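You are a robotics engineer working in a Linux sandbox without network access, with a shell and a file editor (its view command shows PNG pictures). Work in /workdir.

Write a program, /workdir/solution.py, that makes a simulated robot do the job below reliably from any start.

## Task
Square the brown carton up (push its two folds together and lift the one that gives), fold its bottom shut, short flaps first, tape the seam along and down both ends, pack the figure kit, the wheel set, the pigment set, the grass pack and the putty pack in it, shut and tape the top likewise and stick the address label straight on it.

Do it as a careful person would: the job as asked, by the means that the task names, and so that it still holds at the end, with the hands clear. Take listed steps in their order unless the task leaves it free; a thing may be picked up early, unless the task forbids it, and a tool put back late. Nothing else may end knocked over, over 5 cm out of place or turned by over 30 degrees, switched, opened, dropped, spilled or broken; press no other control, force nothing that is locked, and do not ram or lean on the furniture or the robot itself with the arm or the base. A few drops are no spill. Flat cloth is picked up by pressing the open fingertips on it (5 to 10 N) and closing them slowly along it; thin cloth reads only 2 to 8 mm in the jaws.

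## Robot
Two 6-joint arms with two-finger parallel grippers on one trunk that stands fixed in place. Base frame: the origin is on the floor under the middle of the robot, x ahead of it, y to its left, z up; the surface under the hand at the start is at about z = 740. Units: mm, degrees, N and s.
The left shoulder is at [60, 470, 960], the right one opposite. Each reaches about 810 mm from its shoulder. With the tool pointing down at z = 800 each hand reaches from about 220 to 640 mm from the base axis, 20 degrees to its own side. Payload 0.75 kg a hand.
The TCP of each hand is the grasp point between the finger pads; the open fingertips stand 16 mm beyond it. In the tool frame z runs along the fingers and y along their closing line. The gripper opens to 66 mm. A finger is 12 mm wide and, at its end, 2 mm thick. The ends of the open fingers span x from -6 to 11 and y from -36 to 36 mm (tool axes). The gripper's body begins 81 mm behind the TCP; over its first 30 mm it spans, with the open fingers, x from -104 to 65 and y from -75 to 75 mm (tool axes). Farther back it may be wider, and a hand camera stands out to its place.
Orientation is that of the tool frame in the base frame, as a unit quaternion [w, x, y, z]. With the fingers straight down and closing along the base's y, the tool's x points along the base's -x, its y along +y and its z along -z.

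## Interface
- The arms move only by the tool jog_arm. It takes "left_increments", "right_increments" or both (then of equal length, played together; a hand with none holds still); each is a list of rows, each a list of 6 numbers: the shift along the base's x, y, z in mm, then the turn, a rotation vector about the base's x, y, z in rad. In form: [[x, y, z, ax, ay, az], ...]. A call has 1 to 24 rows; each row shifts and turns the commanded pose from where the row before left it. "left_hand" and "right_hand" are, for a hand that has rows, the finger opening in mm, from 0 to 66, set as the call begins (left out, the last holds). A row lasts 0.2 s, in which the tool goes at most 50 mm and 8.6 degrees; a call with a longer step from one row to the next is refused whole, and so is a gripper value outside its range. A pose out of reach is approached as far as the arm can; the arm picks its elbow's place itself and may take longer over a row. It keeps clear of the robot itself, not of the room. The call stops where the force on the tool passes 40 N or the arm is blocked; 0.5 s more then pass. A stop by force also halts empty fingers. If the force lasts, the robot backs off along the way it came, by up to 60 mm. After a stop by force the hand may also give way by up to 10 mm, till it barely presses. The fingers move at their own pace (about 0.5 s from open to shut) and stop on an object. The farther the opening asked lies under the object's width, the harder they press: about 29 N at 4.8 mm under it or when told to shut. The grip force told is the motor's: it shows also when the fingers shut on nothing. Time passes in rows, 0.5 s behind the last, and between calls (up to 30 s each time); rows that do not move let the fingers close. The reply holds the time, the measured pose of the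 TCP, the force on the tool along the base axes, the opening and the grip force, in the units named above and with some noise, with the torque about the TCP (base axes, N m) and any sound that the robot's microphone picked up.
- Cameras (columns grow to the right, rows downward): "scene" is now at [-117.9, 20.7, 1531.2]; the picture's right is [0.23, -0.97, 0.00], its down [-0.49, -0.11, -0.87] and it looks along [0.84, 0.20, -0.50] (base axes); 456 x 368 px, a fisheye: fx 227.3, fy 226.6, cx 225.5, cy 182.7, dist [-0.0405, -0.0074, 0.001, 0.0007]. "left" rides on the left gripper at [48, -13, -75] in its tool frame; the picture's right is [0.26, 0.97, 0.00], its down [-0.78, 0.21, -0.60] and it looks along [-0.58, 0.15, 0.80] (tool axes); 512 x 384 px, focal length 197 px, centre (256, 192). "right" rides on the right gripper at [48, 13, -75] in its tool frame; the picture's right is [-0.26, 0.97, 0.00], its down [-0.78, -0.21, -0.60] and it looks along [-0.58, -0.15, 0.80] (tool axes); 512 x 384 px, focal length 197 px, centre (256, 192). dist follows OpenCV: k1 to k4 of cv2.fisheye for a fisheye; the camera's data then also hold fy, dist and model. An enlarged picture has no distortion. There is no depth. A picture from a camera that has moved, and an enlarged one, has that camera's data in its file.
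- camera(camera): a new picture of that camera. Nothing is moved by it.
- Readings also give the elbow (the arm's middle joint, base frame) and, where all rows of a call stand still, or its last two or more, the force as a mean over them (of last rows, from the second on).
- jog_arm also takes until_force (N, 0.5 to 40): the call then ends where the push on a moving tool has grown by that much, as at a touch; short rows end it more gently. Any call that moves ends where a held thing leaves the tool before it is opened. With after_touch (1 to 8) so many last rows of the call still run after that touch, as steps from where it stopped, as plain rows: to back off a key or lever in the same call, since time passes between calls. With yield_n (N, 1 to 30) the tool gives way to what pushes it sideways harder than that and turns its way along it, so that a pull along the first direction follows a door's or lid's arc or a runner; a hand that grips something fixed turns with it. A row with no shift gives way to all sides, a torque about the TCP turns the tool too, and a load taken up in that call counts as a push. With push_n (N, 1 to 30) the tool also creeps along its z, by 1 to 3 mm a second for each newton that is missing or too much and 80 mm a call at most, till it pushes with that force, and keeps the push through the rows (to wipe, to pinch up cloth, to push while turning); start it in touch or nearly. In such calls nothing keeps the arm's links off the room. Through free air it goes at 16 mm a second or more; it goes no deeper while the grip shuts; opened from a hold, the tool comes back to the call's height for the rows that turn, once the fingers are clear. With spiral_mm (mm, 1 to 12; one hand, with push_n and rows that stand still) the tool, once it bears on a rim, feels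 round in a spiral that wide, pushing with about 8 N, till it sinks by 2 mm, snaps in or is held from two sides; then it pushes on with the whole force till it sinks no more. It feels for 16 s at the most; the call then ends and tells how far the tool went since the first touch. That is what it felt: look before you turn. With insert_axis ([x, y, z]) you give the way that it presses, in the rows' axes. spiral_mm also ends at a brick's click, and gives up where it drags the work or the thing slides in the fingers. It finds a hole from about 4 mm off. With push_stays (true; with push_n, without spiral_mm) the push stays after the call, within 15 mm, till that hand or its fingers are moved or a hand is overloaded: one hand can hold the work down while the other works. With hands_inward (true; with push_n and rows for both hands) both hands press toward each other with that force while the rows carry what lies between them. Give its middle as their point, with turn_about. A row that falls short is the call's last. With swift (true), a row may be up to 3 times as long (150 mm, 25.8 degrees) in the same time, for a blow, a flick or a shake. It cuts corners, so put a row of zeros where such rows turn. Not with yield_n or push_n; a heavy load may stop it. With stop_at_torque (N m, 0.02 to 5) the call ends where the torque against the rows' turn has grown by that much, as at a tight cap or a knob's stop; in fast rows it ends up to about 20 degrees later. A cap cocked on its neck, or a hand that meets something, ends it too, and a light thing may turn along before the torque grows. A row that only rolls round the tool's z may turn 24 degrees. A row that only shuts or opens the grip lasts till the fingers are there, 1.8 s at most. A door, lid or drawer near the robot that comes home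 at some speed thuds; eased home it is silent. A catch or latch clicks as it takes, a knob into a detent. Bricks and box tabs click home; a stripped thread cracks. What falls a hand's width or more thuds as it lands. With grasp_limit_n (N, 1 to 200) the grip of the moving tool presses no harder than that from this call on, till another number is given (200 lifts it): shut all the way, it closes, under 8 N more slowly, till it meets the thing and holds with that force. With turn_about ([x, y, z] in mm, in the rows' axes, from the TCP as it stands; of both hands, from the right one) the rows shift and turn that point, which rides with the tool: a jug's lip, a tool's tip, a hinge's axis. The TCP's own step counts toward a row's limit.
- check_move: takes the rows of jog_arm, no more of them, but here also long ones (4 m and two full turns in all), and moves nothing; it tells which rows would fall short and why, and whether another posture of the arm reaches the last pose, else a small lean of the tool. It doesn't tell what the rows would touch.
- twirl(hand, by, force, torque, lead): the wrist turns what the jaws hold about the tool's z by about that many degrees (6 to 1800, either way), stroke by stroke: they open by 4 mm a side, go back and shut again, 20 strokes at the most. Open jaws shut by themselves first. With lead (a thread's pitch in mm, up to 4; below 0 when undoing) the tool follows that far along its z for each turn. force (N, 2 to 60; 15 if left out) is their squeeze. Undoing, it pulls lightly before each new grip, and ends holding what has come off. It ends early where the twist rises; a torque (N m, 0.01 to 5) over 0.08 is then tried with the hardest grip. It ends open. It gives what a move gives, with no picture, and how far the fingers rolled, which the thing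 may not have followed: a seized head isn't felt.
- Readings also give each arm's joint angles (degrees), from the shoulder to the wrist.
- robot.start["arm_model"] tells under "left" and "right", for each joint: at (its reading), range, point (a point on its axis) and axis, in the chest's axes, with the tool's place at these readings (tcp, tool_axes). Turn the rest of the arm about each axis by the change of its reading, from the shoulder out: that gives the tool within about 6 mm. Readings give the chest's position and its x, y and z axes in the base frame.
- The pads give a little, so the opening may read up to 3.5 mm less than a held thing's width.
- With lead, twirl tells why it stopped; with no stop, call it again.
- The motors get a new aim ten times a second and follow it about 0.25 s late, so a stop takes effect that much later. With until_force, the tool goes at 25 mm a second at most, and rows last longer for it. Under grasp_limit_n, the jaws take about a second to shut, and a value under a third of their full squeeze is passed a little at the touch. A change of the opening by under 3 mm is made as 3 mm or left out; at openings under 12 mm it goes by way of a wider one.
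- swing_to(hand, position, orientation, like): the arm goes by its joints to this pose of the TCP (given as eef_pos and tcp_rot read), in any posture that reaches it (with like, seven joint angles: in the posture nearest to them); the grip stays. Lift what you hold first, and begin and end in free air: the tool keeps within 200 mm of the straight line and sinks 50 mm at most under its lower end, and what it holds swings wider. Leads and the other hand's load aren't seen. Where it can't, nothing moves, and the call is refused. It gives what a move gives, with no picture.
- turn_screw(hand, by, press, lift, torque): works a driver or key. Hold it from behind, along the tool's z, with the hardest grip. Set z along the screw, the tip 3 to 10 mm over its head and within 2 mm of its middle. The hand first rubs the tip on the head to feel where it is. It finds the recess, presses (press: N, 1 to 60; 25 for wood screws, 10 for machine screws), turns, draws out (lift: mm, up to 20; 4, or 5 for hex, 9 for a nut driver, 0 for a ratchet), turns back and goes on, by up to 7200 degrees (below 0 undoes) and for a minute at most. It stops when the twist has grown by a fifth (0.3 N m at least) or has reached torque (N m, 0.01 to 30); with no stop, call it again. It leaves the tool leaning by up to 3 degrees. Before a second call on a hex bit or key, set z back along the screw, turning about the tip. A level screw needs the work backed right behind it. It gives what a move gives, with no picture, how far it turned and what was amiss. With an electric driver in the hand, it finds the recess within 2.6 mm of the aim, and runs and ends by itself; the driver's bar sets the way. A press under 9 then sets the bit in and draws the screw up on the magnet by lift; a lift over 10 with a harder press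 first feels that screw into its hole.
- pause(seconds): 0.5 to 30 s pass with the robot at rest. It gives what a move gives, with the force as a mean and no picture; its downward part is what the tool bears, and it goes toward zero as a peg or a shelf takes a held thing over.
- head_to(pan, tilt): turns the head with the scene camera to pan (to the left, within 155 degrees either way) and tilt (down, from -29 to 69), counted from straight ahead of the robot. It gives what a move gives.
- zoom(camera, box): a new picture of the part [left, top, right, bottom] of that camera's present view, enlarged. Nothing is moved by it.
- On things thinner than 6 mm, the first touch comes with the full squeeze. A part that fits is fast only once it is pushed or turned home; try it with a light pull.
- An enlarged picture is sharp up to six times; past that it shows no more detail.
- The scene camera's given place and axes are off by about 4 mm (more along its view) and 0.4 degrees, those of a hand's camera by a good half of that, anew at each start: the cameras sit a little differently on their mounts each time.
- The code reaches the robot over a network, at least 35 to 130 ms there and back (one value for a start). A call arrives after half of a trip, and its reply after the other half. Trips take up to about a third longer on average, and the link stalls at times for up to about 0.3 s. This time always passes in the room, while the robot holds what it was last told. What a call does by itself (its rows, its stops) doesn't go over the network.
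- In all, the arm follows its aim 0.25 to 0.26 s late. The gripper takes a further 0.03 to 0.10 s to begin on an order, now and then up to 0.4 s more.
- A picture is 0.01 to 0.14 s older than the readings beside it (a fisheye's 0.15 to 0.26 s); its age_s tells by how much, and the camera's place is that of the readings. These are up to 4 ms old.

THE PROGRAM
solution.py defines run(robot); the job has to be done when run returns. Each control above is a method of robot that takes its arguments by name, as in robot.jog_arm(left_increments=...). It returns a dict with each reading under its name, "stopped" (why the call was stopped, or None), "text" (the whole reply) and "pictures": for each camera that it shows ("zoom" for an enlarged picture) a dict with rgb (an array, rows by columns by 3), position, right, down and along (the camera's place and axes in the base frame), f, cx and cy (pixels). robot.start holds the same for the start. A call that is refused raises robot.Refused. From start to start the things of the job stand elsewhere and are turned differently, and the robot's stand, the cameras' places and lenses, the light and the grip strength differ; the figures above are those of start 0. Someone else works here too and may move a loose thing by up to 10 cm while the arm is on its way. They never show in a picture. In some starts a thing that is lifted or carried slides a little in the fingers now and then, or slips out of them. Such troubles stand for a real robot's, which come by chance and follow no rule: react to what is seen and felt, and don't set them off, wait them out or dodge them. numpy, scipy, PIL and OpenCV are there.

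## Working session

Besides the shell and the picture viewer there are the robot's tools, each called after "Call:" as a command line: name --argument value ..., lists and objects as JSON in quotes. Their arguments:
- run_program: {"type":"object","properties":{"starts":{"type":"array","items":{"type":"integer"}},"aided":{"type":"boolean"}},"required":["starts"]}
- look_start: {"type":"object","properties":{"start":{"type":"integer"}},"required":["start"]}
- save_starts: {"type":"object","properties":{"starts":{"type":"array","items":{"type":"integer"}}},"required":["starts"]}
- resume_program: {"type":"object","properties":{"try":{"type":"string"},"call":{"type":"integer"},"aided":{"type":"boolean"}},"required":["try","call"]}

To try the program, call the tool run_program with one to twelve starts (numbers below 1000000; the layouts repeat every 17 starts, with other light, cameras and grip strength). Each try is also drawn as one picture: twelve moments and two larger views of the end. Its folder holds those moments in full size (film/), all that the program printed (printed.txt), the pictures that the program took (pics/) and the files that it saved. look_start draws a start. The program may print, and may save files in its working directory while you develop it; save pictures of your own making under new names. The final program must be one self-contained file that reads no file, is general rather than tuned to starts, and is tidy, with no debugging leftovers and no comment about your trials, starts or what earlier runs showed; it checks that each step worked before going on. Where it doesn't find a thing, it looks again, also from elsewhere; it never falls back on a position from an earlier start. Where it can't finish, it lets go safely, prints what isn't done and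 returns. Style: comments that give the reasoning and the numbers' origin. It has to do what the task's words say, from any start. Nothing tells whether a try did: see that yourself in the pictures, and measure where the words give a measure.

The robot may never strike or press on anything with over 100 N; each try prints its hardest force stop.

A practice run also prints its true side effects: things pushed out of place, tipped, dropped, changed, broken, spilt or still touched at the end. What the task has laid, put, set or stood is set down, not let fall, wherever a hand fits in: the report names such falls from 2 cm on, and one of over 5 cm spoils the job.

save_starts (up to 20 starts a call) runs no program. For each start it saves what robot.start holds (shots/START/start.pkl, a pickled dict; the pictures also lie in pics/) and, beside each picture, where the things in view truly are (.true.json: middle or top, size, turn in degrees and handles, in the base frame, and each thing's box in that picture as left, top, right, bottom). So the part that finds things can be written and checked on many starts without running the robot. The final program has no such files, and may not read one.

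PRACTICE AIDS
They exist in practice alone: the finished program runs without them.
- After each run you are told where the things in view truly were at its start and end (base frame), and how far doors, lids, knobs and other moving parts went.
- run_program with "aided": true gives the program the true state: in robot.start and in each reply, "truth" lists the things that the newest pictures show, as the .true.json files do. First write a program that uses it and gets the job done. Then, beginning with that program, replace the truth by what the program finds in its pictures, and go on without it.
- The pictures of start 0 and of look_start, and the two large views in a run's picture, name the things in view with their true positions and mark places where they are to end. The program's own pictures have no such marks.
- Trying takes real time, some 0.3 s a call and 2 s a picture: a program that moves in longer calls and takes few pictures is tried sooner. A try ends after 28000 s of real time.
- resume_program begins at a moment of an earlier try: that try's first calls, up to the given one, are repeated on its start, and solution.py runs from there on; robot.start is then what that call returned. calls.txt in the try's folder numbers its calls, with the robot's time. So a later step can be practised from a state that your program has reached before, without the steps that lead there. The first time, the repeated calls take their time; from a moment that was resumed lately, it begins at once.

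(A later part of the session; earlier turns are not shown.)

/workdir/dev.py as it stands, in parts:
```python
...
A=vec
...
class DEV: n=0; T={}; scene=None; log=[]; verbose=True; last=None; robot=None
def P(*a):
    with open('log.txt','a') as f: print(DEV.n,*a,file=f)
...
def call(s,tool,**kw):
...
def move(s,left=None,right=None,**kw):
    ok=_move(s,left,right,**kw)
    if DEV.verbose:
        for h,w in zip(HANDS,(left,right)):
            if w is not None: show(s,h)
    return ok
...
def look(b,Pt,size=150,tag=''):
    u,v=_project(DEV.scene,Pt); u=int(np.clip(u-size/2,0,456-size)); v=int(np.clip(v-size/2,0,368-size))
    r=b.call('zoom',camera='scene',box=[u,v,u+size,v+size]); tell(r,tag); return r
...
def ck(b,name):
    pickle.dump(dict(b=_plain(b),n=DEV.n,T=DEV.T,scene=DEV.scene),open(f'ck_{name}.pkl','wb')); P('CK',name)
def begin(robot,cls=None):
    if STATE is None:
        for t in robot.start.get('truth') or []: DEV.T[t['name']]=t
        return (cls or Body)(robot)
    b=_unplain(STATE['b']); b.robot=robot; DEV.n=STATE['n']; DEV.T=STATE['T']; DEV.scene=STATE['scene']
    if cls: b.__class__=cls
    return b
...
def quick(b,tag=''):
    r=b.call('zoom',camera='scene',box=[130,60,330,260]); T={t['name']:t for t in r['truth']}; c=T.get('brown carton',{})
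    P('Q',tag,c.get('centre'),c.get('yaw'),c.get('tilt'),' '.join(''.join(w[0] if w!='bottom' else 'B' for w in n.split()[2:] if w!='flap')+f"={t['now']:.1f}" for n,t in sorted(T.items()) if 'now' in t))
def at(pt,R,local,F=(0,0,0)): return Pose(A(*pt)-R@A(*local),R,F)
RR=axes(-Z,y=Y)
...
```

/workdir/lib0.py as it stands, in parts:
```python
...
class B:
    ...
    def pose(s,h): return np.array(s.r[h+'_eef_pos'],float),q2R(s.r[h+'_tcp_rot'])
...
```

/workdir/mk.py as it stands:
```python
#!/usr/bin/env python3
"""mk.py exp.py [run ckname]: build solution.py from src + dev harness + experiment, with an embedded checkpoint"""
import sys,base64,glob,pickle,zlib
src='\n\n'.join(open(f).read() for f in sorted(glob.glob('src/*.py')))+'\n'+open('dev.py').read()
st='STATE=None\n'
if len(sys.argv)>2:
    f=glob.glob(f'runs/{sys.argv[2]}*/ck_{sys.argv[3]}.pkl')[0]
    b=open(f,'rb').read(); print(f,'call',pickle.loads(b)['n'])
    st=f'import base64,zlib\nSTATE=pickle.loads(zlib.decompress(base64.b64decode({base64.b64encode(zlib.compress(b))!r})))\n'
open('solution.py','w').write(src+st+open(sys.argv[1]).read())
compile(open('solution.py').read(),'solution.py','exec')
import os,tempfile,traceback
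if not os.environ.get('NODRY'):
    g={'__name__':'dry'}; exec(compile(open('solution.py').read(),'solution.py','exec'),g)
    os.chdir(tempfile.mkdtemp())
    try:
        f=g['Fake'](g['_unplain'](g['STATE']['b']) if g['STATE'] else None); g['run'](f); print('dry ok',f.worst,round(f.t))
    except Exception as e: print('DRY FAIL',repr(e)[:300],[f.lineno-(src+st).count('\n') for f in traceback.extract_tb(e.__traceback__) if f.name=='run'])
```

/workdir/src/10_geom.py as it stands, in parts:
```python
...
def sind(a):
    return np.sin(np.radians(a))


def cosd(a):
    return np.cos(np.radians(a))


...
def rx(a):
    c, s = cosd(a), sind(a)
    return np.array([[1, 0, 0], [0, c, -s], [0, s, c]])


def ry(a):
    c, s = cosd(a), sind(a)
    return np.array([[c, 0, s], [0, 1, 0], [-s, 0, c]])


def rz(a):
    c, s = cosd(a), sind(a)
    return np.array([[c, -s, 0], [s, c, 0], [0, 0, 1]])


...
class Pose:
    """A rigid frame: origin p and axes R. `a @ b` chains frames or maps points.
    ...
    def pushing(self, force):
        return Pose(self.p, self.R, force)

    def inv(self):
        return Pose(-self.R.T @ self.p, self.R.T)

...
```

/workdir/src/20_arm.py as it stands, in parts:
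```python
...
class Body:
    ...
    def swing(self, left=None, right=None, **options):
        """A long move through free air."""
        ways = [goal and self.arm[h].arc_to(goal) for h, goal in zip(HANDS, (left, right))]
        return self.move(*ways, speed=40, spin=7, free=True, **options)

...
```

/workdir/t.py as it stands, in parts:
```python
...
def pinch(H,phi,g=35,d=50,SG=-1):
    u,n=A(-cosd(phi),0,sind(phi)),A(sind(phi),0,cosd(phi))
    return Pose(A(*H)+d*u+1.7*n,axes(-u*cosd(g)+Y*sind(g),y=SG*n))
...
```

View /workdir/v/a.png

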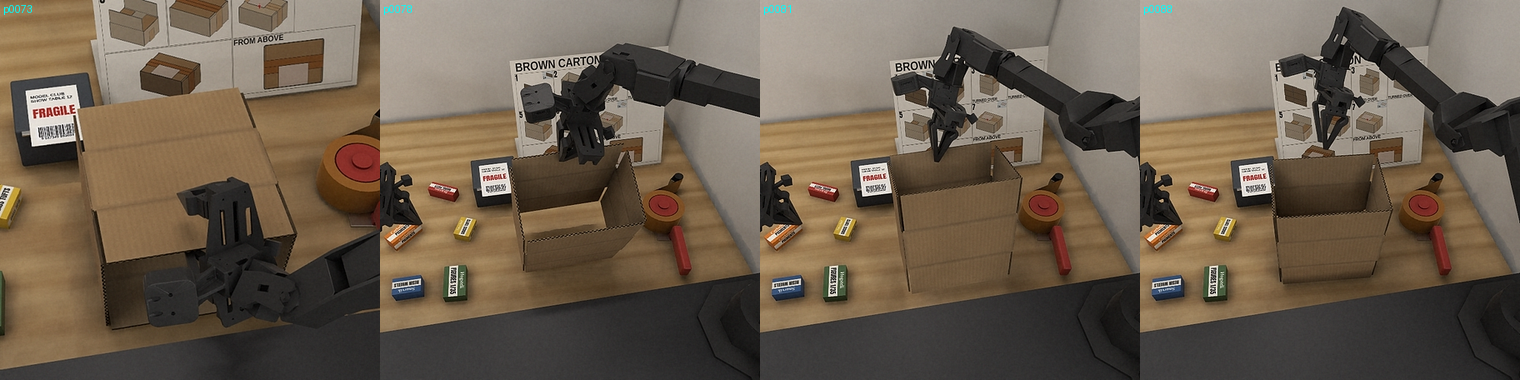

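```bash
cd /workdir
cat >> dev.py <<'E'
def allq(b,tag=''):
    r=b.call('zoom',camera='scene',box=[100,20,340,260]); T={t['name']:t for t in r['truth']}; c=T.get('brown carton',{})
    P('Q',tag,c.get('centre'),c.get('yaw'),c.get('tilt'),' '.join(''.join(w[0] if w!='bottom' else 'B' for w in n.split()[2:] if w!='flap')+f"={t['now']:.0f}" for n,t in sorted(T.items()) if 'now' in t and(abs(t['now'])>.9) and n[13:] not in('back wall','right wall')))
E
cat > e1.py <<'E'
def run(robot):
    b=begin(robot); L,R=b.arm['left'],b.arm['right']; DEV.verbose=False
    TP=A(2.5,0,16); C=Pose((359.5,-153.5,0),rz(-5))
    def st(tag): allq(b,tag); P('   tips',C.inv()@(L.pose@TP),C.inv()@(R.pose@TP),L.force,R.force)
    def sf(phi,r=55,off=7.5,tilt=45,F=0):
        return [(C@at((0,s*(110-r*sind(phi)+off*cosd(phi)),903+r*cosd(phi)+off*sind(phi)),rx(-tilt*s)@rz(90*s)@RR,TP)).pushing(C.R@A(0,-s*F*cosd(phi),-F*sind(phi))) for s in(1,-1)]
    def go(*ws,**kw): return b.move(left=[w[0] for w in ws],right=[w[1] for w in ws],**kw)
    b.move(right=R.goal+A(-30,-60,20))
    l,r=sf(0,100,50); b.swing(left=l,right=r,grip={'left':0,'right':0})
    go(sf(0,55,25),free=True); st('by'); ck(b,'a')
    go(sf(0),sf(15),sf(30),speed=5); st(30)
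    go(sf(45),sf(60),speed=5); st(60)
    go(sf(75),sf(90),speed=5); st(90); look(b,A(360,-150,900),170)
    go(*[sf(p) for p in(75,60,45,30,15,0)],sf(0,55,25),speed=8); st('rel')
    b.call('pause',seconds=10); st('pause'); ck(b,'b')
E
python3 mk.py e1.py 042 b
```

```text
runs/042_start0/ck_b.pkl call 88
dry ok {'right': {'slack': 16, 'pitch': 46, 'jump': 11}, 'left': {'slack': 31, 'pitch': 44, 'jump': 3}} 18
```

Call:
resume_program --try "042_start0" --call 88 --aided true

```text
start 0: the program ran to its end; ended at 177 s after 16 calls; force stops 0; side effects: none; picture: runs/043_start0/film.png
truly, at the start (base frame, mm): brown carton middle [365.0, -65.0, 742.0], turned -90.0 degrees; figure kit middle [318.0, 117.0, 753.0], turned 177.0 degrees; brown carton inside top [325.0, -65.0, 818.0], turned -90.0 degrees; wheel set middle [320.0, 228.0, 755.0], turned 90.0 degrees; pigment set middle [486.0, 243.0, 757.0], turned -48.0 degrees; grass pack middle [476.0, 85.0, 752.0], turned -24.0 degrees; putty pack middle [620.0, 138.0, 754.0], turned 61.0 degrees; address label middle [580.0, -10.0, 815.0], turned -90.0 degrees; brown carton back bottom flap middle [281.0, -215.0, 751.0], turned to 0.0 degrees (shut 90.0, open 0.0); brown carton back wall middle [365.0, -215.0, 751.0], turned to 178.0 degrees (shut 90.0, open 0.0); brown carton front bottom flap middle [281.0, -65.0, 742.0], turned to 0.0 degrees (shut 90.0, open 0.0); brown carton left bottom flap middle [285.0, -30.0, 748.0], turned to 0.0 degrees (shut 90.0, open 0.0); brown carton left wall middle [365.0, -30.0, 748.0], turned to 2.0 degrees (shut 90.0, open 0.0); brown carton back top flap middle [449.0, -215.0, 751.0], turned to 0.0 degrees (shut 90.0, open 0.0); brown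 carton front top flap middle [449.0, -65.0, 742.0], turned to 0.0 degrees (shut 90.0, open 0.0); brown carton left top flap middle [445.0, -30.0, 748.0], turned to 0.0 degrees (shut 90.0, open 0.0)
truly, at the end (base frame, mm): brown carton middle [287.0, -159.0, 861.0], turned -55.0 degrees; figure kit middle [315.0, 118.0, 753.0], turned 176.0 degrees; brown carton inside top [350.0, -115.0, 901.0], turned -55.0 degrees; wheel set middle [320.0, 228.0, 755.0], turned 90.0 degrees; pigment set middle [486.0, 243.0, 757.0], turned -48.0 degrees; grass pack middle [476.0, 85.0, 752.0], turned -24.0 degrees; putty pack middle [620.0, 138.0, 754.0], turned 61.0 degrees; address label middle [580.0, -10.0, 815.0], turned -90.0 degrees; brown carton left bottom flap middle [300.0, -65.0, 941.0], turned to 6.9 degrees (shut 90.0, open 0.0); brown carton right bottom flap middle [426.0, -244.0, 941.0], turned to 1.3 degrees (shut 90.0, open 0.0); brown carton right wall middle [426.0, -245.0, 861.0], turned to 58.6 degrees (shut 90.0, open 0.0); brown carton left wall middle [300.0, -61.0, 861.0], turned to 58.6 degrees (shut 90.0, open 0.0); brown carton front bottom flap middle [285.0, -160.0, 945.0], turned to -3.1 degrees (shut 90.0, open 0.0); brown carton back bottom flap middle [441.0, -146.0, 945.0], turned to -3.7 degrees (shut 90.0, open 0.0); brown carton back wall middle [439.0, -147.0, 861.0], turned to 121.4 degrees (shut 90.0, open 0.0); brown carton right top flap middle [426.0, -245.0, 782.0], turned to -0.0 degrees (shut 90.0, open 0.0)
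truly, parts that move: brown carton back bottom flap turns from 90 (shut) to 0 (open) degrees: 0 at the start, -15 to 0 on the way, -3.7 at the end; brown carton back wall turns from 90 (shut) to 0 (open) degrees: 178 at the start, 87.6 to 178 on the way, 121.4 at the end; brown carton front bottom flap turns from 90 (shut) to 0 (open) degrees: 0 at the start, -15.2 to 0 on the way, -3.1 at the end; brown carton left bottom flap turns from 90 (shut) to 0 (open) degrees: 0 at the start, 0 to 21.3 on the way, 6.9 at the end; brown carton left wall turns from 90 (shut) to 0 (open) degrees: 2 at the start, 2 to 89.9 on the way, 58.6 at the end; brown carton back top flap turns from 90 (shut) to 0 (open) degrees: 0 at the start, 0 to 0.4 on the way, 0.4 at the end; brown carton front top flap turns from 90 (shut) to 0 (open) degrees: 0 at the start, 0 to 0 on the way, 0 at the end; brown carton left top flap turns from 90 (shut) to 0 (open) degrees: 0 at the start, 0 to 0 on the way, -0 at the end
```

```bash
cd /workdir && ./S 4 456
```

```text
/workdir/runs/043_start0/
93 Q by [283.0, -147.0, 861.0] -95.0 90 bB=-3 lw=90
93    tips [ -0.5 134.9 958.8] [   0.9 -135.1  958.1] [-2.   3.2  2.3] [ 1.4 -1.   4.7]
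93 CK a
95 Q 30 [286.0, -127.0, 861.0] -95.0 90 bB=-3 lB=21 lw=83 rB=14
95    tips [ 13.7  98.4 955.6] [  3.3 -93.7 953.6] [-8.5 14.6  2.2] [-7.9 -7.   1.9]
97 Q 60 [324.0, -126.0, 861.0] -73.0 90 bB=-4 fB=-15 lB=14 lw=38 rB=7
97    tips [ 10.4  70.2 941.1] [  6.6 -70.2 941.1] [-5.2 10.1  0.3] [-4.8 -6.7  8.2]
99 Q 90 [300.0, -114.0, 861.0] -59.0 90 bB=-4 fB=-6 lB=8 lw=28 rB=1
99    tips [  3.4  54.9 913.9] [  5.4 -54.  916. ] [-3.   5.5  3.2] [ 2.1 -2.3  9.7]
100 T  C[299, -114, 861] yaw-59 tilt90 In[365, -75, 901] bB=-4 bw=152 fB=-6 lB=8 lw=28 rB=1 rt=-0 rw=28
102 Q rel [287.0, -159.0, 861.0] -55.0 90 bB=-4 fB=-3 lB=7 lw=59 rB=1
102    tips [  1.7 134.5 952.2] [   0.4 -135.   957.1] [ 10.  -12.2  -1.5] [ 9.8  2.  -2.3]
104 Q pause [287.0, -159.0, 861.0] -55.0 90 bB=-4 fB=-3 lB=7 lw=59 rB=1
104    tips [  0.6 135.4 953.2] [  -1.3 -135.6  956.9] [ 5.9 -7.2 -1.9] [ 6.4  1.4 -1.4]
104 CK b
```

View /workdir/v/a.png

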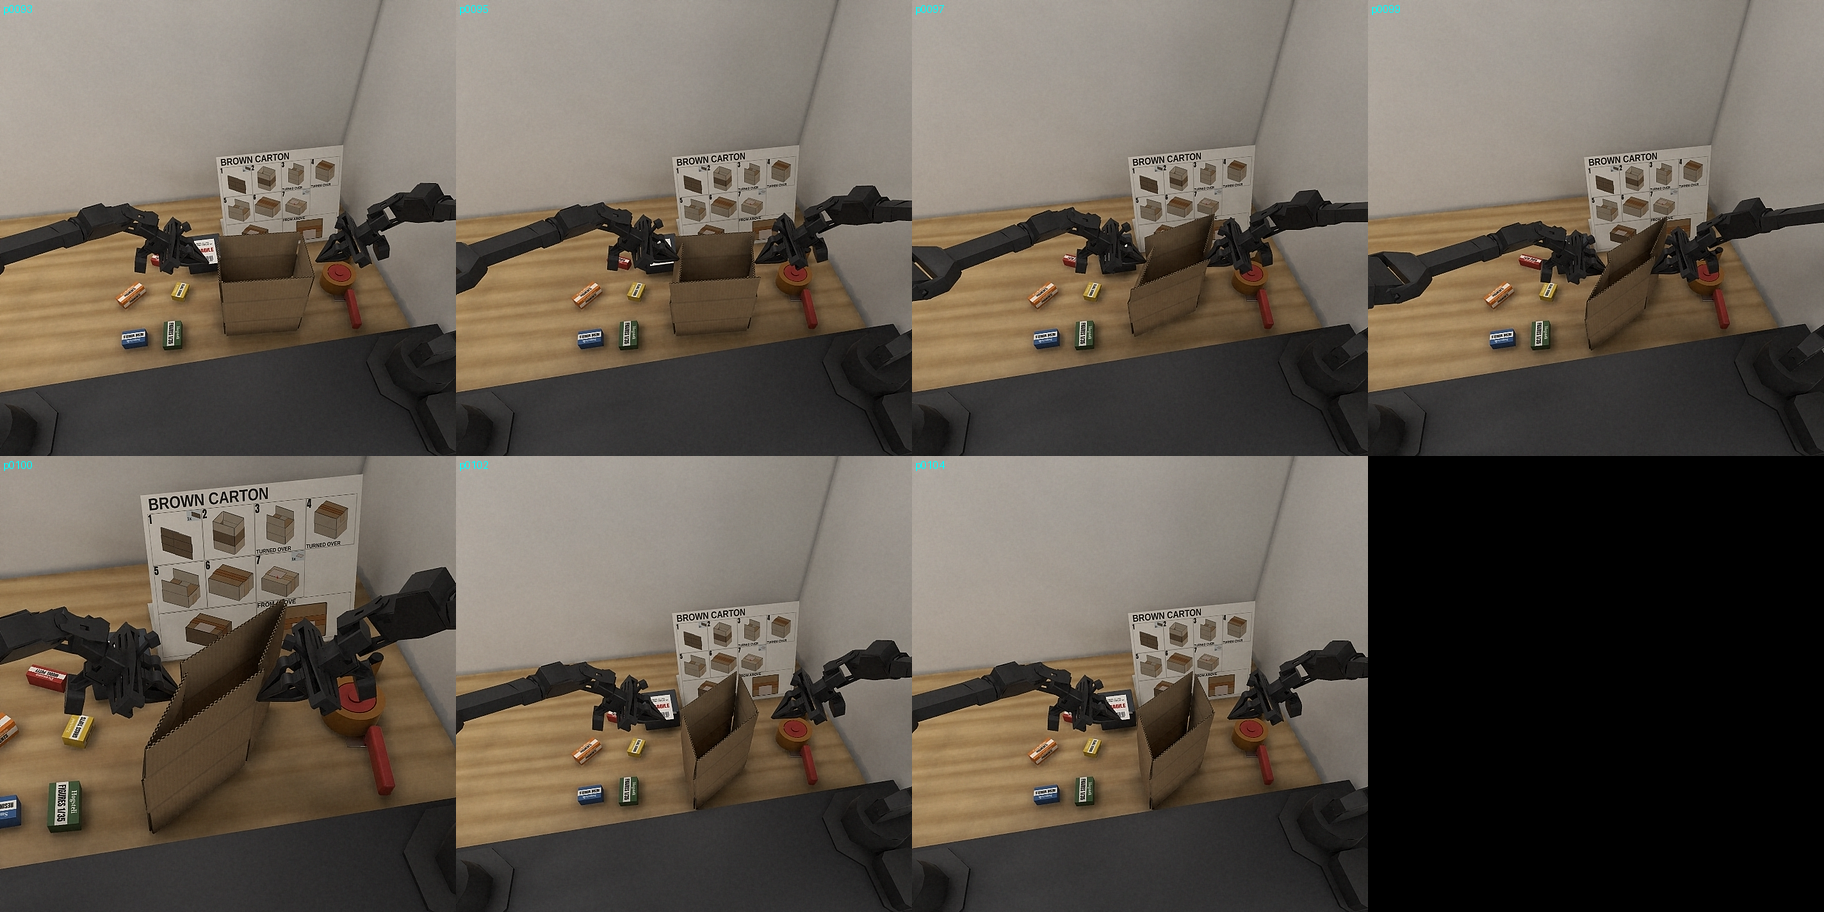

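```bash
cd /workdir && sed -i 's/\[130,60,330,260\])/[130,60,330,260],[100,20,340,260])/' S && cat > e1.py <<'E'
def run(robot):
    b=begin(robot); L,R=b.arm['left'],b.arm['right']; DEV.verbose=False
    TP=A(2.5,0,16); C=Pose((359.5,-153.5,0),rz(-5))
    def st(tag): allq(b,tag); P('   tips',C.inv()@(L.pose@TP),C.inv()@(R.pose@TP),L.force,R.force)
    def sf(phi,r=62,off=7,tilt=45,F=0,G=0):
        return [(C@at((0,s*(110-r*sind(phi)+off*cosd(phi)),903+r*cosd(phi)+off*sind(phi)),rx(-tilt*s)@rz(90*s)@RR,TP)).pushing(C.R@A(0,-s*(F*cosd(phi)-G*sind(phi)),-F*sind(phi)-G*cosd(phi))) for s in(1,-1)]
    def go(*ws,**kw): return b.move(left=[w[0] for w in ws],right=[w[1] for w in ws],**kw)
    go(sf(0,62,25),grip={'left':66,'right':66})
    go(sf(0),sf(5,F=2),sf(15,F=3.5,G=1),speed=5); st(15)
    go(sf(30,F=4,G=1),speed=5); st(30)
    go(sf(45,F=4,G=1),sf(60,F=4),speed=5); st(60)
    go(sf(75,F=4),sf(90,F=4),speed=5); st(90); look(b,A(360,-150,900),170); ck(b,'a')
    go(*[sf(p) for p in(75,60,45,30,15,0)],sf(0,55,25),speed=8); st('rel')
    b.call('pause',seconds=10); st('pause'); ck(b,'b')
E
python3 mk.py e1.py 043 a
```

```text
runs/043_start0/ck_a.pkl call 93
dry ok {'left': {'slack': 30, 'pitch': 44, 'jump': 2}, 'right': {'slack': 49, 'pitch': 44, 'jump': 4}} 13
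```

Call:
resume_program --try "043_start0" --call 93 --aided true

```text
start 0: the program ran to its end; ended at 181 s after 14 calls; force stops 0; side effects: none; picture: runs/044_start0/film.png
truly, at the start (base frame, mm): brown carton middle [365.0, -65.0, 742.0], turned -90.0 degrees; figure kit middle [318.0, 117.0, 753.0], turned 177.0 degrees; brown carton inside top [325.0, -65.0, 818.0], turned -90.0 degrees; wheel set middle [320.0, 228.0, 755.0], turned 90.0 degrees; pigment set middle [486.0, 243.0, 757.0], turned -48.0 degrees; grass pack middle [476.0, 85.0, 752.0], turned -24.0 degrees; putty pack middle [620.0, 138.0, 754.0], turned 61.0 degrees; address label middle [580.0, -10.0, 815.0], turned -90.0 degrees; brown carton back bottom flap middle [281.0, -215.0, 751.0], turned to 0.0 degrees (shut 90.0, open 0.0); brown carton back wall middle [365.0, -215.0, 751.0], turned to 178.0 degrees (shut 90.0, open 0.0); brown carton front bottom flap middle [281.0, -65.0, 742.0], turned to 0.0 degrees (shut 90.0, open 0.0); brown carton left bottom flap middle [285.0, -30.0, 748.0], turned to 0.0 degrees (shut 90.0, open 0.0); brown carton left wall middle [365.0, -30.0, 748.0], turned to 2.0 degrees (shut 90.0, open 0.0); brown carton back top flap middle [449.0, -215.0, 751.0], turned to 0.0 degrees (shut 90.0, open 0.0); brown carton front top flap middle [449.0, -65.0, 742.0], turned to 0.0 degrees (shut 90.0, open 0.0); brown carton left top flap middle [445.0, -30.0, 748.0], turned to 0.0 degrees (shut 90.0, open 0.0)
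truly, at the end (base frame, mm): brown carton middle [286.0, -142.0, 861.0], turned -95.0 degrees; figure kit middle [315.0, 118.0, 753.0], turned 176.0 degrees; brown carton inside top [362.0, -149.0, 901.0], turned -95.0 degrees; wheel set middle [320.0, 228.0, 755.0], turned 90.0 degrees; pigment set middle [486.0, 243.0, 757.0], turned -48.0 degrees; grass pack middle [476.0, 85.0, 752.0], turned -24.0 degrees; putty pack middle [620.0, 138.0, 754.0], turned 61.0 degrees; address label middle [580.0, -10.0, 815.0], turned -90.0 degrees; brown carton left bottom flap middle [369.0, -65.0, 932.0], turned to 42.0 degrees (shut 90.0, open 0.0); brown carton right bottom flap middle [355.0, -234.0, 928.0], turned to 48.6 degrees (shut 90.0, open 0.0); brown carton right wall middle [352.0, -263.0, 861.0], turned to 88.3 degrees (shut 90.0, open 0.0); brown carton left wall middle [372.0, -40.0, 861.0], turned to 88.3 degrees (shut 90.0, open 0.0); brown carton front bottom flap middle [286.0, -142.0, 945.0], turned to -0.1 degrees (shut 90.0, open 0.0); brown carton back bottom flap middle [440.0, -160.0, 945.0], turned to -2.9 degrees (shut 90.0, open 0.0); brown carton right top flap middle [352.0, -263.0, 782.0], turned to 0.0 degrees (shut 90.0, open 0.0); brown carton left top flap middle [372.0, -40.0, 782.0], turned to -0.0 degrees (shut 90.0, open 0.0)
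truly, parts that move: brown carton back bottom flap turns from 90 (shut) to 0 (open) degrees: 0 at the start, -2.9 to 0 on the way, -2.9 at the end; brown carton back wall turns from 90 (shut) to 0 (open) degrees: 178 at the start, 90.1 to 178 on the way, 91.6 at the end; brown carton front bottom flap turns from 90 (shut) to 0 (open) degrees: 0 at the start, -0.1 to 0 on the way, -0.1 at the end; brown carton left bottom flap turns from 90 (shut) to 0 (open) degrees: 0 at the start, 0 to 83.4 on the way, 42 at the end; brown carton left wall turns from 90 (shut) to 0 (open) degrees: 2 at the start, 2 to 89.9 on the way, 88.3 at the end; brown carton back top flap turns from 90 (shut) to 0 (open) degrees: 0 at the start, 0 to 0.4 on the way, 0.4 at the end; brown carton front top flap turns from 90 (shut) to 0 (open) degrees: 0 at the start, 0 to 0 on the way, 0 at the end; brown carton left top flap turns from 90 (shut) to 0 (open) degrees: 0 at the start, 0 to 0 on the way, -0 at the end
```

```bash
cd /workdir && ./S 4 456
```

```text
/workdir/runs/044_start0/
96 Q 15 [283.0, -146.0, 861.0] -95.0 90 bB=-3 lB=12 lw=90 rB=14
96    tips [ -1.5 101.1 962.6] [  -0.4 -100.9  964.3] [-8.6 13.9 -0.8] [-7.1 -7.   0.9]
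98 Q 30 [283.0, -146.0, 861.0] -95.0 90 bB=-3 lB=24 lw=90 rB=28
98    tips [  1.5  86.8 958.6] [  0.  -86.8 958.1] [-8.1 14.7  0.4] [-7.7 -7.6  0.9]
100 Q 60 [285.0, -143.0, 861.0] -95.0 90 bB=-3 lB=54 lw=88 rB=60
100    tips [  1.1  61.6 938.3] [  2.4 -62.6 939.2] [-7.7 14.7  2.6] [-0.9 -5.5  5.8]
102 Q 90 [285.0, -142.0, 861.0] -95.0 90 bB=-3 lB=83 lw=88 rB=96
102    tips [  2.   47.6 911.2] [ -0.2 -48.1 910.1] [-0.8  1.8  5.5] [ 2.4 -1.8  8.3]
103 T  C[285, -142, 861] yaw-95 tilt90 In[361, -149, 901] bB=-3 bw=92 fB=-0 lB=83 lw=88 rB=96 rt=0 rw=88
103 CK a
105 Q rel [286.0, -142.0, 861.0] -95.0 90 bB=-3 lB=42 lw=88 rB=49
105    tips [  2.2 134.4 952.6] [  -0.1 -135.1  957.5] [ 12.4 -11.6  -0.9] [ 8.3  1.9 -0.5]
107 Q pause [286.0, -142.0, 861.0] -95.0 90 bB=-3 lB=42 lw=88 rB=49
107    tips [  1.5 135.4 953.9] [  -1.7 -135.6  956.9] [ 5.9 -6.8 -0.7] [ 5.4  0.5 -1.3]
107 CK b
```

View /workdir/v/a.png

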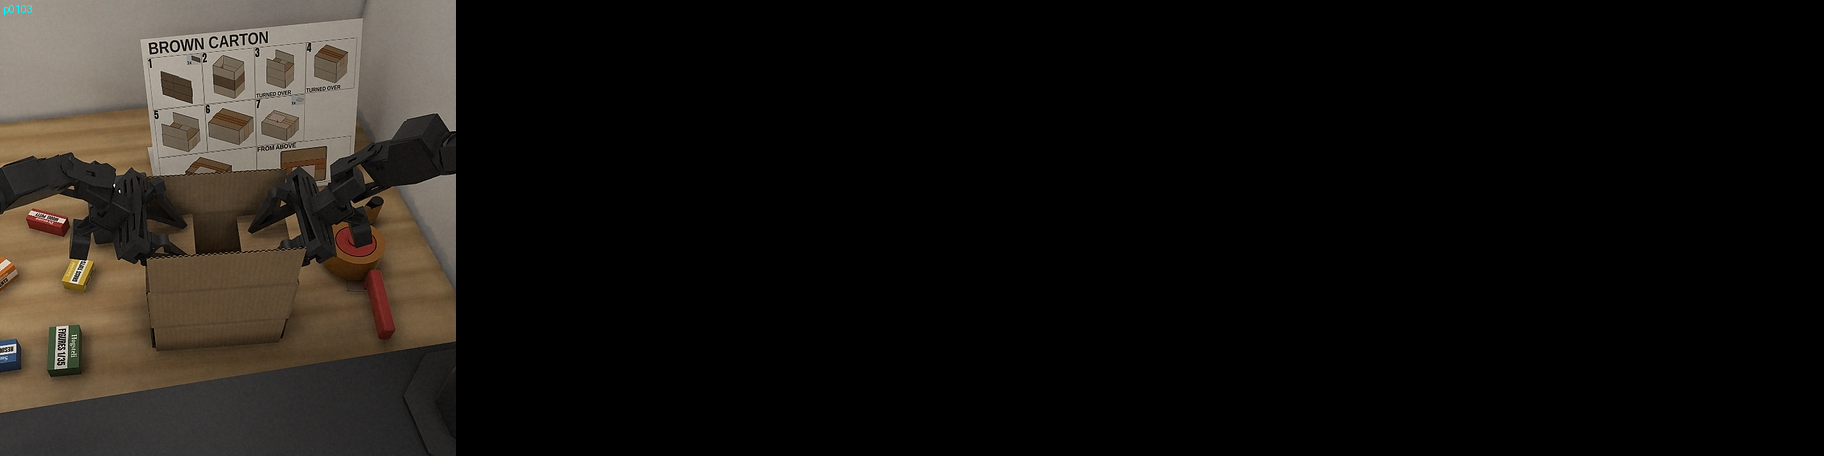

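```bash
cd /workdir && cat mos.py && sed -i 's/^\(.*\)cols *= *int(sys.argv\[2\])/\1cols=min(int(sys.argv[2]),len(sys.argv)-4)/' mos.py
cat > e1.py <<'E'
def run(robot):
    b=begin(robot); L,R=b.arm['left'],b.arm['right']; DEV.verbose=False
    TP=A(2.5,0,16); C=Pose((361,-150,0),rz(-5))
    def st(tag): allq(b,tag); P('   tips',C.inv()@(L.pose@TP),C.inv()@(R.pose@TP),L.force,R.force)
    def sf(phi,r=62,off=7,tilt=45,F=0,G=0):
        return [(C@at((0,s*(110-r*sind(phi)+off*cosd(phi)),903+r*cosd(phi)+off*sind(phi)),rx(-tilt*s)@rz(90*s)@RR,TP)).pushing(C.R@A(0,-s*(F*cosd(phi)-G*sind(phi)),-F*sind(phi)-G*cosd(phi))) for s in(1,-1)]
    def go(*ws,**kw): return b.move(left=[w[0] for w in ws],right=[w[1] for w in ws],**kw)
    go(sf(80,30,6,35,F=4),sf(90,30,6,30,F=8),speed=5); st(90)
    go(*[sf(p,30,5,25,F=8) for p in(100,110,120)],speed=3); st(120)
    go(*[sf(p,30,4,24,F=8) for p in(128,135)],speed=3); st(135); look(b,A(360,-150,900),170); ck(b,'a')
    up=lambda:go(*[sf(p,30,5,25) for p in(120,105,90,75,60)],speed=4)
    dn=lambda:go(*[sf(p,30,4,25,F=8) for p in(75,90,105,120,128,135)],speed=4)
    up(); st('rel'); dn(); st('dn'); up(); st('rel2'); dn(); b.call('pause',seconds=25); st('dwell'); up(); st('rel3'); ck(b,'b')
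E
python3 mk.py e1.py 044 a
```

```text
import sys
from PIL import Image, ImageDraw
def mos(files,out,cols=3,w=None):
    ims=[Image.open(f).convert('RGB') for f in files]
    if w: ims=[i.resize((w,int(i.height*w/i.width)),Image.LANCZOS) for i in ims]
    W=max(i.width for i in ims);H=max(i.height for i in ims)
    rows=(len(ims)+cols-1)//cols
    M=Image.new('RGB',(W*cols,H*rows))
    d=ImageDraw.Draw(M)
    for k,i in enumerate(ims):
        M.paste(i,((k%cols)*W,(k//cols)*H))
        d.text(((k%cols)*W+3,(k//cols)*H+3),files[k].split('/')[-1][:-4],fill=(0,255,255))
    M.save(out)
if __name__=='__main__':
    mos(sys.argv[4:],sys.argv[1],int(sys.argv[2]),int(sys.argv[3]) or None)
runs/044_start0/ck_a.pkl call 103
dry ok {'left': {'slack': 26, 'pitch': 45, 'jump': 3}, 'right': {'slack': 51, 'pitch': 45, 'jump': 4}} 19
```

Call:
resume_program --try "044_start0" --call 103 --aided true

```text
start 0: the program ran to its end; ended at 213 s after 18 calls; force stops 0; side effects: none; picture: runs/045_start0/film.png
truly, at the start (base frame, mm): brown carton middle [365.0, -65.0, 742.0], turned -90.0 degrees; figure kit middle [318.0, 117.0, 753.0], turned 177.0 degrees; brown carton inside top [325.0, -65.0, 818.0], turned -90.0 degrees; wheel set middle [320.0, 228.0, 755.0], turned 90.0 degrees; pigment set middle [486.0, 243.0, 757.0], turned -48.0 degrees; grass pack middle [476.0, 85.0, 752.0], turned -24.0 degrees; putty pack middle [620.0, 138.0, 754.0], turned 61.0 degrees; address label middle [580.0, -10.0, 815.0], turned -90.0 degrees; brown carton back bottom flap middle [281.0, -215.0, 751.0], turned to 0.0 degrees (shut 90.0, open 0.0); brown carton back wall middle [365.0, -215.0, 751.0], turned to 178.0 degrees (shut 90.0, open 0.0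); brown carton front bottom flap middle [281.0, -65.0, 742.0], turned to 0.0 degrees (shut 90.0, open 0.0); brown carton left bottom flap middle [285.0, -30.0, 748.0], turned to 0.0 degrees (shut 90.0, open 0.0); brown carton left wall middle [365.0, -30.0, 748.0], turned to 2.0 degrees (shut 90.0, open 0.0); brown carton back top flap middle [449.0, -215.0, 751.0], turned to 0.0 degrees (shut 90.0, open 0.0); brown carton front top flap middle [449.0, -65.0, 742.0], turned to 0.0 degrees (shut 90.0, open 0.0); brown carton left top flap middle [445.0, -30.0, 748.0], turned to 0.0 degrees (shut 90.0, open 0.0)
truly, at the end (base frame, mm): brown carton middle [282.0, -140.0, 861.0], turned -95.0 degrees; figure kit middle [315.0, 118.0, 753.0], turned 176.0 degrees; brown carton inside top [359.0, -147.0, 901.0], turned -95.0 degrees; wheel set middle [320.0, 228.0, 755.0], turned 90.0 degrees; pigment set middle [486.0, 243.0, 757.0], turned -48.0 degrees; grass pack middle [476.0, 85.0, 752.0], turned -24.0 degrees; putty pack middle [620.0, 138.0, 754.0], turned 61.0 degrees; address label middle [580.0, -10.0, 815.0], turned -90.0 degrees; brown carton left bottom flap middle [366.0, -73.0, 909.0], turned to 81.3 degrees (shut 90.0, open 0.0); brown carton right bottom flap middle [352.0, -221.0, 908.0], turned to 82.6 degrees (shut 90.0, open 0.0); brown carton left wall middle [369.0, -35.0, 861.0], turned to 89.9 degrees (shut 90.0, open 0.0); brown carton right wall middle [349.0, -258.0, 861.0], turned to 89.9 degrees (shut 90.0, open 0.0); brown carton back bottom flap middle [437.0, -154.0, 945.0], turned to -2.9 degrees (shut 90.0, open 0.0); brown carton front bottom flap middle [283.0, -140.0, 945.0], turned to 0.3 degrees (shut 90.0, open 0.0); brown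 carton back wall middle [435.0, -154.0, 861.0], turned to 90.1 degrees (shut 90.0, open 0.0); brown carton left top flap middle [369.0, -35.0, 782.0], turned to -0.0 degrees (shut 90.0, open 0.0)
truly, parts that move: brown carton back bottom flap turns from 90 (shut) to 0 (open) degrees: 0 at the start, -2.9 to 0 on the way, -2.9 at the end; brown carton back wall turns from 90 (shut) to 0 (open) degrees: 178 at the start, 89.2 to 178 on the way, 90.1 at the end; brown carton front bottom flap turns from 90 (shut) to 0 (open) degrees: 0 at the start, -0.1 to 0.4 on the way, 0.3 at the end; brown carton left bottom flap turns from 90 (shut) to 0 (open) degrees: 0 at the start, 0 to 135.6 on the way, 81.3 at the end; brown carton left wall turns from 90 (shut) to 0 (open) degrees: 2 at the start, 2 to 90.8 on the way, 89.9 at the end; brown carton back top flap turns from 90 (shut) to 0 (open) degrees: 0 at the start, 0 to 0 on the way, 0 at the end; brown carton front top flap turns from 90 (shut) to 0 (open) degrees: 0 at the start, 0 to 0 on the way, 0 at the end; brown carton left top flap turns from 90 (shut) to 0 (open) degrees: 0 at the start, 0 to 0 on the way, -0 at the end
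```

```bash
cd /workdir && ./S 1 456
```

```text
/workdir/runs/045_start0/
105 Q 90 [284.0, -143.0, 861.0] -94.0 90 bB=-3 lB=83 lw=90 rB=97
105    tips [ -2.4  76.6 907.9] [ -1.3 -77.9 907.8] [-8.1 11.1  3.4] [-6.2 -2.7  4.5]
107 Q 120 [288.0, -144.0, 861.0] -94.0 90 bB=-3 lB=123 lw=90 rB=106
107    tips [  0.   81.  888.6] [  4.5 -80.6 902.4] [  4.6 -11.2   8. ] [ 1.4 -0.9 28.8]
109 Q 135 [291.0, -144.0, 861.0] -94.0 90 bB=-3 lB=136 lw=90 rB=107
109    tips [  1.6  85.5 883.9] [  9.2 -83.4 902. ] [  4.6 -14.    3. ] [-0.2 -0.2 36.5]
110 T  C[291, -144, 861] yaw-94 tilt90 In[368, -150, 901] bB=-3 bw=90 fB=0 lB=136 lt=-0 lw=90 rB=107 rw=90
110 CK a
112 Q rel [284.0, -143.0, 861.0] -94.0 90 bB=-3 lB=72 lw=90 rB=64
112    tips [  1.5  88.  914.2] [  0.1 -86.3 921.3] [ 13.4 -18.1  -0.1] [ 0.   1.5 -7.1]
114 Q dn [285.0, -141.0, 861.0] -94.0 90 bB=-3 lB=134 lw=89 rB=136
114    tips [  1.1  84.6 884.2] [  0.8 -83.7 887.4] [ 10.3 -21.4   4.5] [ 3.2  6.4 15.2]
116 Q rel2 [284.0, -141.0, 861.0] -94.0 90 bB=-3 lB=76 lw=89 rB=73
116    tips [  1.4  87.2 914.5] [ -0.  -86.1 920.8] [ 13.8 -18.3  -0.5] [ 0.4  0.9 -6.5]
119 Q dwell [283.0, -143.0, 861.0] -95.0 90 bB=-3 lB=135 lw=91 rB=136
119    tips [ -0.7  85.2 883.1] [  0.9 -83.8 886.8] [  2.  -11.    2.3] [ 0.1  5.9 13.6]
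121 Q rel3 [282.0, -140.0, 861.0] -95.0 90 bB=-3 lB=81 lw=90 rB=83
121    tips [  1.5  86.3 914.8] [  0.2 -86.  920.7] [ 12.5 -18.5  -0.3] [-0.4  0.9 -7.4]
121 CK b
```

View /workdir/v/a.png

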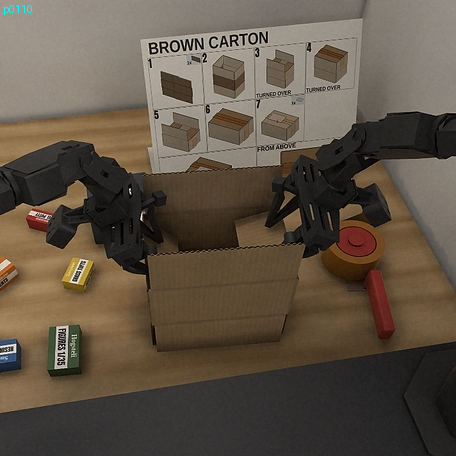

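```bash
cd /workdir && sed -i 's/    rows=(len(ims)+cols-1)\/\/cols/    cols=min(cols,len(ims)); rows=(len(ims)+cols-1)\/\/cols/' mos.py
cat > e1.py <<'E'
def run(robot):
    b=begin(robot); L,R=b.arm['left'],b.arm['right']; DEV.verbose=False
    TP=A(2.5,0,16); C=Pose((359,-147,0),rz(-5))
    def st(tag): allq(b,tag); P('   tips',C.inv()@(L.pose@TP),C.inv()@(R.pose@TP),L.force,R.force)
    def lf(phi,r=60,off=6.5,F=0,G=0):
        return [(C@at((-s*(75-r*sind(phi)+off*cosd(phi)),0,907+r*cosd(phi)+off*sind(phi)),rx(-32*s)@ry(-28*s)@rz(90*s)@RR,TP)).pushing(C.R@A(s*(F*cosd(phi)-G*sind(phi)),0,-F*sind(phi)-G*cosd(phi))) for s in(1,-1)]
    def go(*ws,**kw): return b.move(left=[w[0] for w in ws],right=[w[1] for w in ws],**kw)
    b.move(left=L.goal+A(0,50,90),right=R.goal+A(0,-50,90),grip={'left':0,'right':0})
    go(lf(0,115,30),lf(0,60,25),free=True); st('by'); ck(b,'a')
    go(lf(0),lf(5,F=3),lf(15,F=5,G=1),speed=5); st(15)
    go(lf(30,F=5.5,G=1),speed=5); st(30)
    go(lf(45,F=6,G=1),lf(60,F=6),speed=5); st(60)
    go(lf(75,F=6),lf(90,F=7),speed=5); st(90); look(b,A(360,-150,900),170); ck(b,'b')
    b.call('pause',seconds=20)
    go(*[lf(p) for p in(75,60,45,30,15)],speed=8); st('rel')
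    look(b,A(360,-150,900),170); ck(b,'c')
E
python3 mk.py e1.py 045 b
```

```text
runs/045_start0/ck_b.pkl call 121
DRY FAIL Trouble("the left hand can't reach [ 248. -128. 1033.] [ 78.3  31.2  59.4 -23.   53.8 179.2]") [9]
```

Call:
resume_program --try "045_start0" --call 121 --aided true

```text
start 0: the program crashed; ended at 214 s after 1 calls; force stops 0; side effects: none; picture: runs/046_start0/film.png
truly, at the start (base frame, mm): brown carton middle [365.0, -65.0, 742.0], turned -90.0 degrees; figure kit middle [318.0, 117.0, 753.0], turned 177.0 degrees; brown carton inside top [325.0, -65.0, 818.0], turned -90.0 degrees; wheel set middle [320.0, 228.0, 755.0], turned 90.0 degrees; pigment set middle [486.0, 243.0, 757.0], turned -48.0 degrees; grass pack middle [476.0, 85.0, 752.0], turned -24.0 degrees; putty pack middle [620.0, 138.0, 754.0], turned 61.0 degrees; address label middle [580.0, -10.0, 815.0], turned -90.0 degrees; brown carton back bottom flap middle [281.0, -215.0, 751.0], turned to 0.0 degrees (shut 90.0, open 0.0); brown carton back wall middle [365.0, -215.0, 751.0], turned to 178.0 degrees (shut 90.0, open 0.0); brown carton front bottom flap middle [281.0, -65.0, 742.0], turned to 0.0 degrees (shut 90.0, open 0.0); brown carton left bottom flap middle [285.0, -30.0, 748.0], turned to 0.0 degrees (shut 90.0, open 0.0); brown carton left wall middle [365.0, -30.0, 748.0], turned to 2.0 degrees (shut 90.0, open 0.0); brown carton back top flap middle [449.0, -215.0, 751.0], turned to 0.0 degrees (shut 90.0, open 0.0); brown carton front top flap middle [449.0, -65.0, 742.0], turned to 0.0 degrees (shut 90.0, open 0.0); brown carton left top flap middle [445.0, -30.0, 748.0], turned to 0.0 degrees (shut 90.0, open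 0.0)
truly, at the end (base frame, mm): brown carton middle [282.0, -140.0, 861.0], turned -95.0 degrees; figure kit middle [315.0, 118.0, 753.0], turned 176.0 degrees; brown carton inside top [359.0, -147.0, 901.0], turned -95.0 degrees; wheel set middle [320.0, 228.0, 755.0], turned 90.0 degrees; pigment set middle [486.0, 243.0, 757.0], turned -48.0 degrees; grass pack middle [476.0, 85.0, 752.0], turned -24.0 degrees; putty pack middle [620.0, 138.0, 754.0], turned 61.0 degrees; address label middle [580.0, -10.0, 815.0], turned -90.0 degrees; brown carton left bottom flap middle [366.0, -73.0, 909.0], turned to 81.3 degrees (shut 90.0, open 0.0); brown carton right bottom flap middle [352.0, -221.0, 908.0], turned to 82.6 degrees (shut 90.0, open 0.0); brown carton right wall middle [349.0, -258.0, 861.0], turned to 89.9 degrees (shut 90.0, open 0.0); brown carton left wall middle [369.0, -35.0, 861.0], turned to 89.9 degrees (shut 90.0, open 0.0); brown carton back bottom flap middle [437.0, -154.0, 945.0], turned to -2.9 degrees (shut 90.0, open 0.0); brown carton front bottom flap middle [283.0, -140.0, 945.0], turned to 0.3 degrees (shut 90.0, open 0.0); brown carton back wall middle [435.0, -154.0, 861.0], turned to 90.1 degrees (shut 90.0, open 0.0); brown carton right top flap middle [349.0, -258.0, 782.0], turned to 0.0 degrees (shut 90.0, open 0.0)
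truly, parts that move: brown carton back bottom flap turns from 90 (shut) to 0 (open) degrees: 0 at the start, -2.9 to 0 on the way, -2.9 at the end; brown carton back wall turns from 90 (shut) to 0 (open) degrees: 178 at the start, 89.2 to 178 on the way, 90.1 at the end; brown carton front bottom flap turns from 90 (shut) to 0 (open) degrees: 0 at the start, -0.1 to 0.4 on the way, 0.3 at the end; brown carton left bottom flap turns from 90 (shut) to 0 (open) degrees: 0 at the start, 0 to 135.6 on the way, 81.3 at the end; brown carton left wall turns from 90 (shut) to 0 (open) degrees: 2 at the start, 2 to 90.8 on the way, 89.9 at the end; brown carton back top flap turns from 90 (shut) to 0 (open) degrees: 0 at the start, 0 to 0 on the way, 0 at the end; brown carton front top flap turns from 90 (shut) to 0 (open) degrees: 0 at the start, 0 to 0 on the way, 0 at the end; brown carton left top flap turns from 90 (shut) to 0 (open) degrees: 0 at the start, 0 to 0 on the way, -0 at the end
Traceback (most recent call last):
  File "solution.py", line 416, in run
    go(lf(0,115,30),lf(0,60,25),free=True); st('by'); ck(b,'a')
    ~~^^^^^^^^^^^^^^^^^^^^^^^^^^^^^^^^^^^^
  File "solution.py", line 414, in go
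    def go(*ws,**kw): return b.move(left=[w[0] for w in ws],right=[w[1] for w in ws],**kw)
                             ~~~~~~^^^^^^^^^^^^^^^^^^^^^^^^^^^^^^^^^^^^^^^^^^^^^^^^^^^^^^^
  File "solution.py", line 320, in move
    ok=_move(s,left,right,**kw)
  File "solution.py", line 259, in move
    step = arm.sent.step_to(arm.command(goal))
                            ~~~~~~~~~~~^^^^^^
  File "solution.py", line 207, in command
    raise Trouble(f"the {self.hand} hand can't reach {np.round(goal.p)} {q}")
<run_path>.Trouble: the left hand can't reach [ 248. -128. 1033.] [ 78.3  31.2  59.4 -23.   53.8 179.2]
```

```bash
cd /workdir && ./S 2 456
```

```text
/workdir/runs/046_start0/cat: /workdir/runs/046_start0//log.txt: No such file or directory
```

View /workdir/v/a.png

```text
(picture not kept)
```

```bash
cd /workdir && sed -i 's/@ry(-28\*s)@rz(90\*s)@RR/@ry(-28*s)@rz(30 if s>0 else -90)@RR/' e1.py && python3 mk.py e1.py 045 b
```

```text
runs/045_start0/ck_b.pkl call 121
dry ok {'left': {'slack': 27, 'pitch': 39, 'jump': 6}, 'right': {'slack': 20, 'pitch': 56, 'jump': 10}} 15
```

Call:
resume_program --try "045_start0" --call 121 --aided true

```text
start 0: the program ran to its end; ended at 250 s after 16 calls; force stops 0; side effects: none; picture: runs/047_start0/film.png
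truly, at the start (base frame, mm): brown carton middle [365.0, -65.0, 742.0], turned -90.0 degrees; figure kit middle [318.0, 117.0, 753.0], turned 177.0 degrees; brown carton inside top [325.0, -65.0, 818.0], turned -90.0 degrees; wheel set middle [320.0, 228.0, 755.0], turned 90.0 degrees; pigment set middle [486.0, 243.0, 757.0], turned -48.0 degrees; grass pack middle [476.0, 85.0, 752.0], turned -24.0 degrees; putty pack middle [620.0, 138.0, 754.0], turned 61.0 degrees; address label middle [580.0, -10.0, 815.0], turned -90.0 degrees; brown carton back bottom flap middle [281.0, -215.0, 751.0], turned to 0.0 degrees (shut 90.0, open 0.0); brown carton back wall middle [365.0, -215.0, 751.0], turned to 178.0 degrees (shut 90.0, open 0.0); brown carton front bottom flap middle [281.0, -65.0, 742.0], turned to 0.0 degrees (shut 90.0, open 0.0); brown carton left bottom flap middle [285.0, -30.0, 748.0], turned to 0.0 degrees (shut 90.0, open 0.0); brown carton left wall middle [365.0, -30.0, 748.0], turned to 2.0 degrees (shut 90.0, open 0.0); brown carton back top flap middle [449.0, -215.0, 751.0], turned to 0.0 degrees (shut 90.0, open 0.0); brown carton front top flap middle [449.0, -65.0, 742.0], turned to 0.0 degrees (shut 90.0, open 0.0); brown carton left top flap middle [445.0, -30.0, 748.0], turned to 0.0 degrees (shut 90.0, open 0.0)
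truly, at the end (base frame, mm): brown carton middle [262.0, -135.0, 861.0], turned -95.0 degrees; figure kit middle [315.0, 118.0, 753.0], turned 176.0 degrees; brown carton inside top [338.0, -142.0, 901.0], turned -95.0 degrees; wheel set middle [320.0, 228.0, 755.0], turned 90.0 degrees; pigment set middle [486.0, 243.0, 757.0], turned -48.0 degrees; grass pack middle [476.0, 85.0, 752.0], turned -24.0 degrees; putty pack middle [620.0, 138.0, 754.0], turned 61.0 degrees; address label middle [580.0, -10.0, 815.0], turned -90.0 degrees; brown carton front bottom flap middle [292.0, -138.0, 930.0], turned to 53.2 degrees (shut 90.0, open 0.0); brown carton back bottom flap middle [384.0, -152.0, 930.0], turned to 53.2 degrees (shut 90.0, open 0.0); brown carton left bottom flap middle [343.0, -71.0, 904.0], turned to 88.7 degrees (shut 90.0, open 0.0); brown carton back wall middle [414.0, -155.0, 861.0], turned to 92.2 degrees (shut 90.0, open 0.0); brown carton right bottom flap middle [333.0, -218.0, 904.0], turned to 88.7 degrees (shut 90.0, open 0.0); brown carton left wall middle [348.0, -33.0, 861.0], turned to 87.8 degrees (shut 90.0, open 0.0); brown carton right wall middle [328.0, -256.0, 861.0], turned to 87.8 degrees (shut 90.0, open 0.0); brown carton back top flap middle [415.0, -155.0, 778.0], turned to -0.9 degrees (shut 90.0, open 0.0)
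truly, parts that move: brown carton back bottom flap turns from 90 (shut) to 0 (open) degrees: 0 at the start, -2.9 to 90.3 on the way, 53.2 at the end; brown carton back wall turns from 90 (shut) to 0 (open) degrees: 178 at the start, 89.9 to 178 on the way, 92.2 at the end; brown carton front bottom flap turns from 90 (shut) to 0 (open) degrees: 0 at the start, 0 to 90.3 on the way, 53.2 at the end; brown carton left bottom flap turns from 90 (shut) to 0 (open) degrees: 0 at the start, 0 to 90 on the way, 88.7 at the end; brown carton left wall turns from 90 (shut) to 0 (open) degrees: 2 at the start, 2 to 90.1 on the way, 87.8 at the end; brown carton back top flap turns from 90 (shut) to 0 (open) degrees: 0 at the start, -5.9 to 1 on the way, -0.9 at the end; brown carton front top flap turns from 90 (shut) to 0 (open) degrees: 0 at the start, 0 to 4.8 on the way, 4.8 at the end; brown carton left top flap turns from 90 (shut) to 0 (open) degrees: 0 at the start, 0 to 0 on the way, -0 at the end
```

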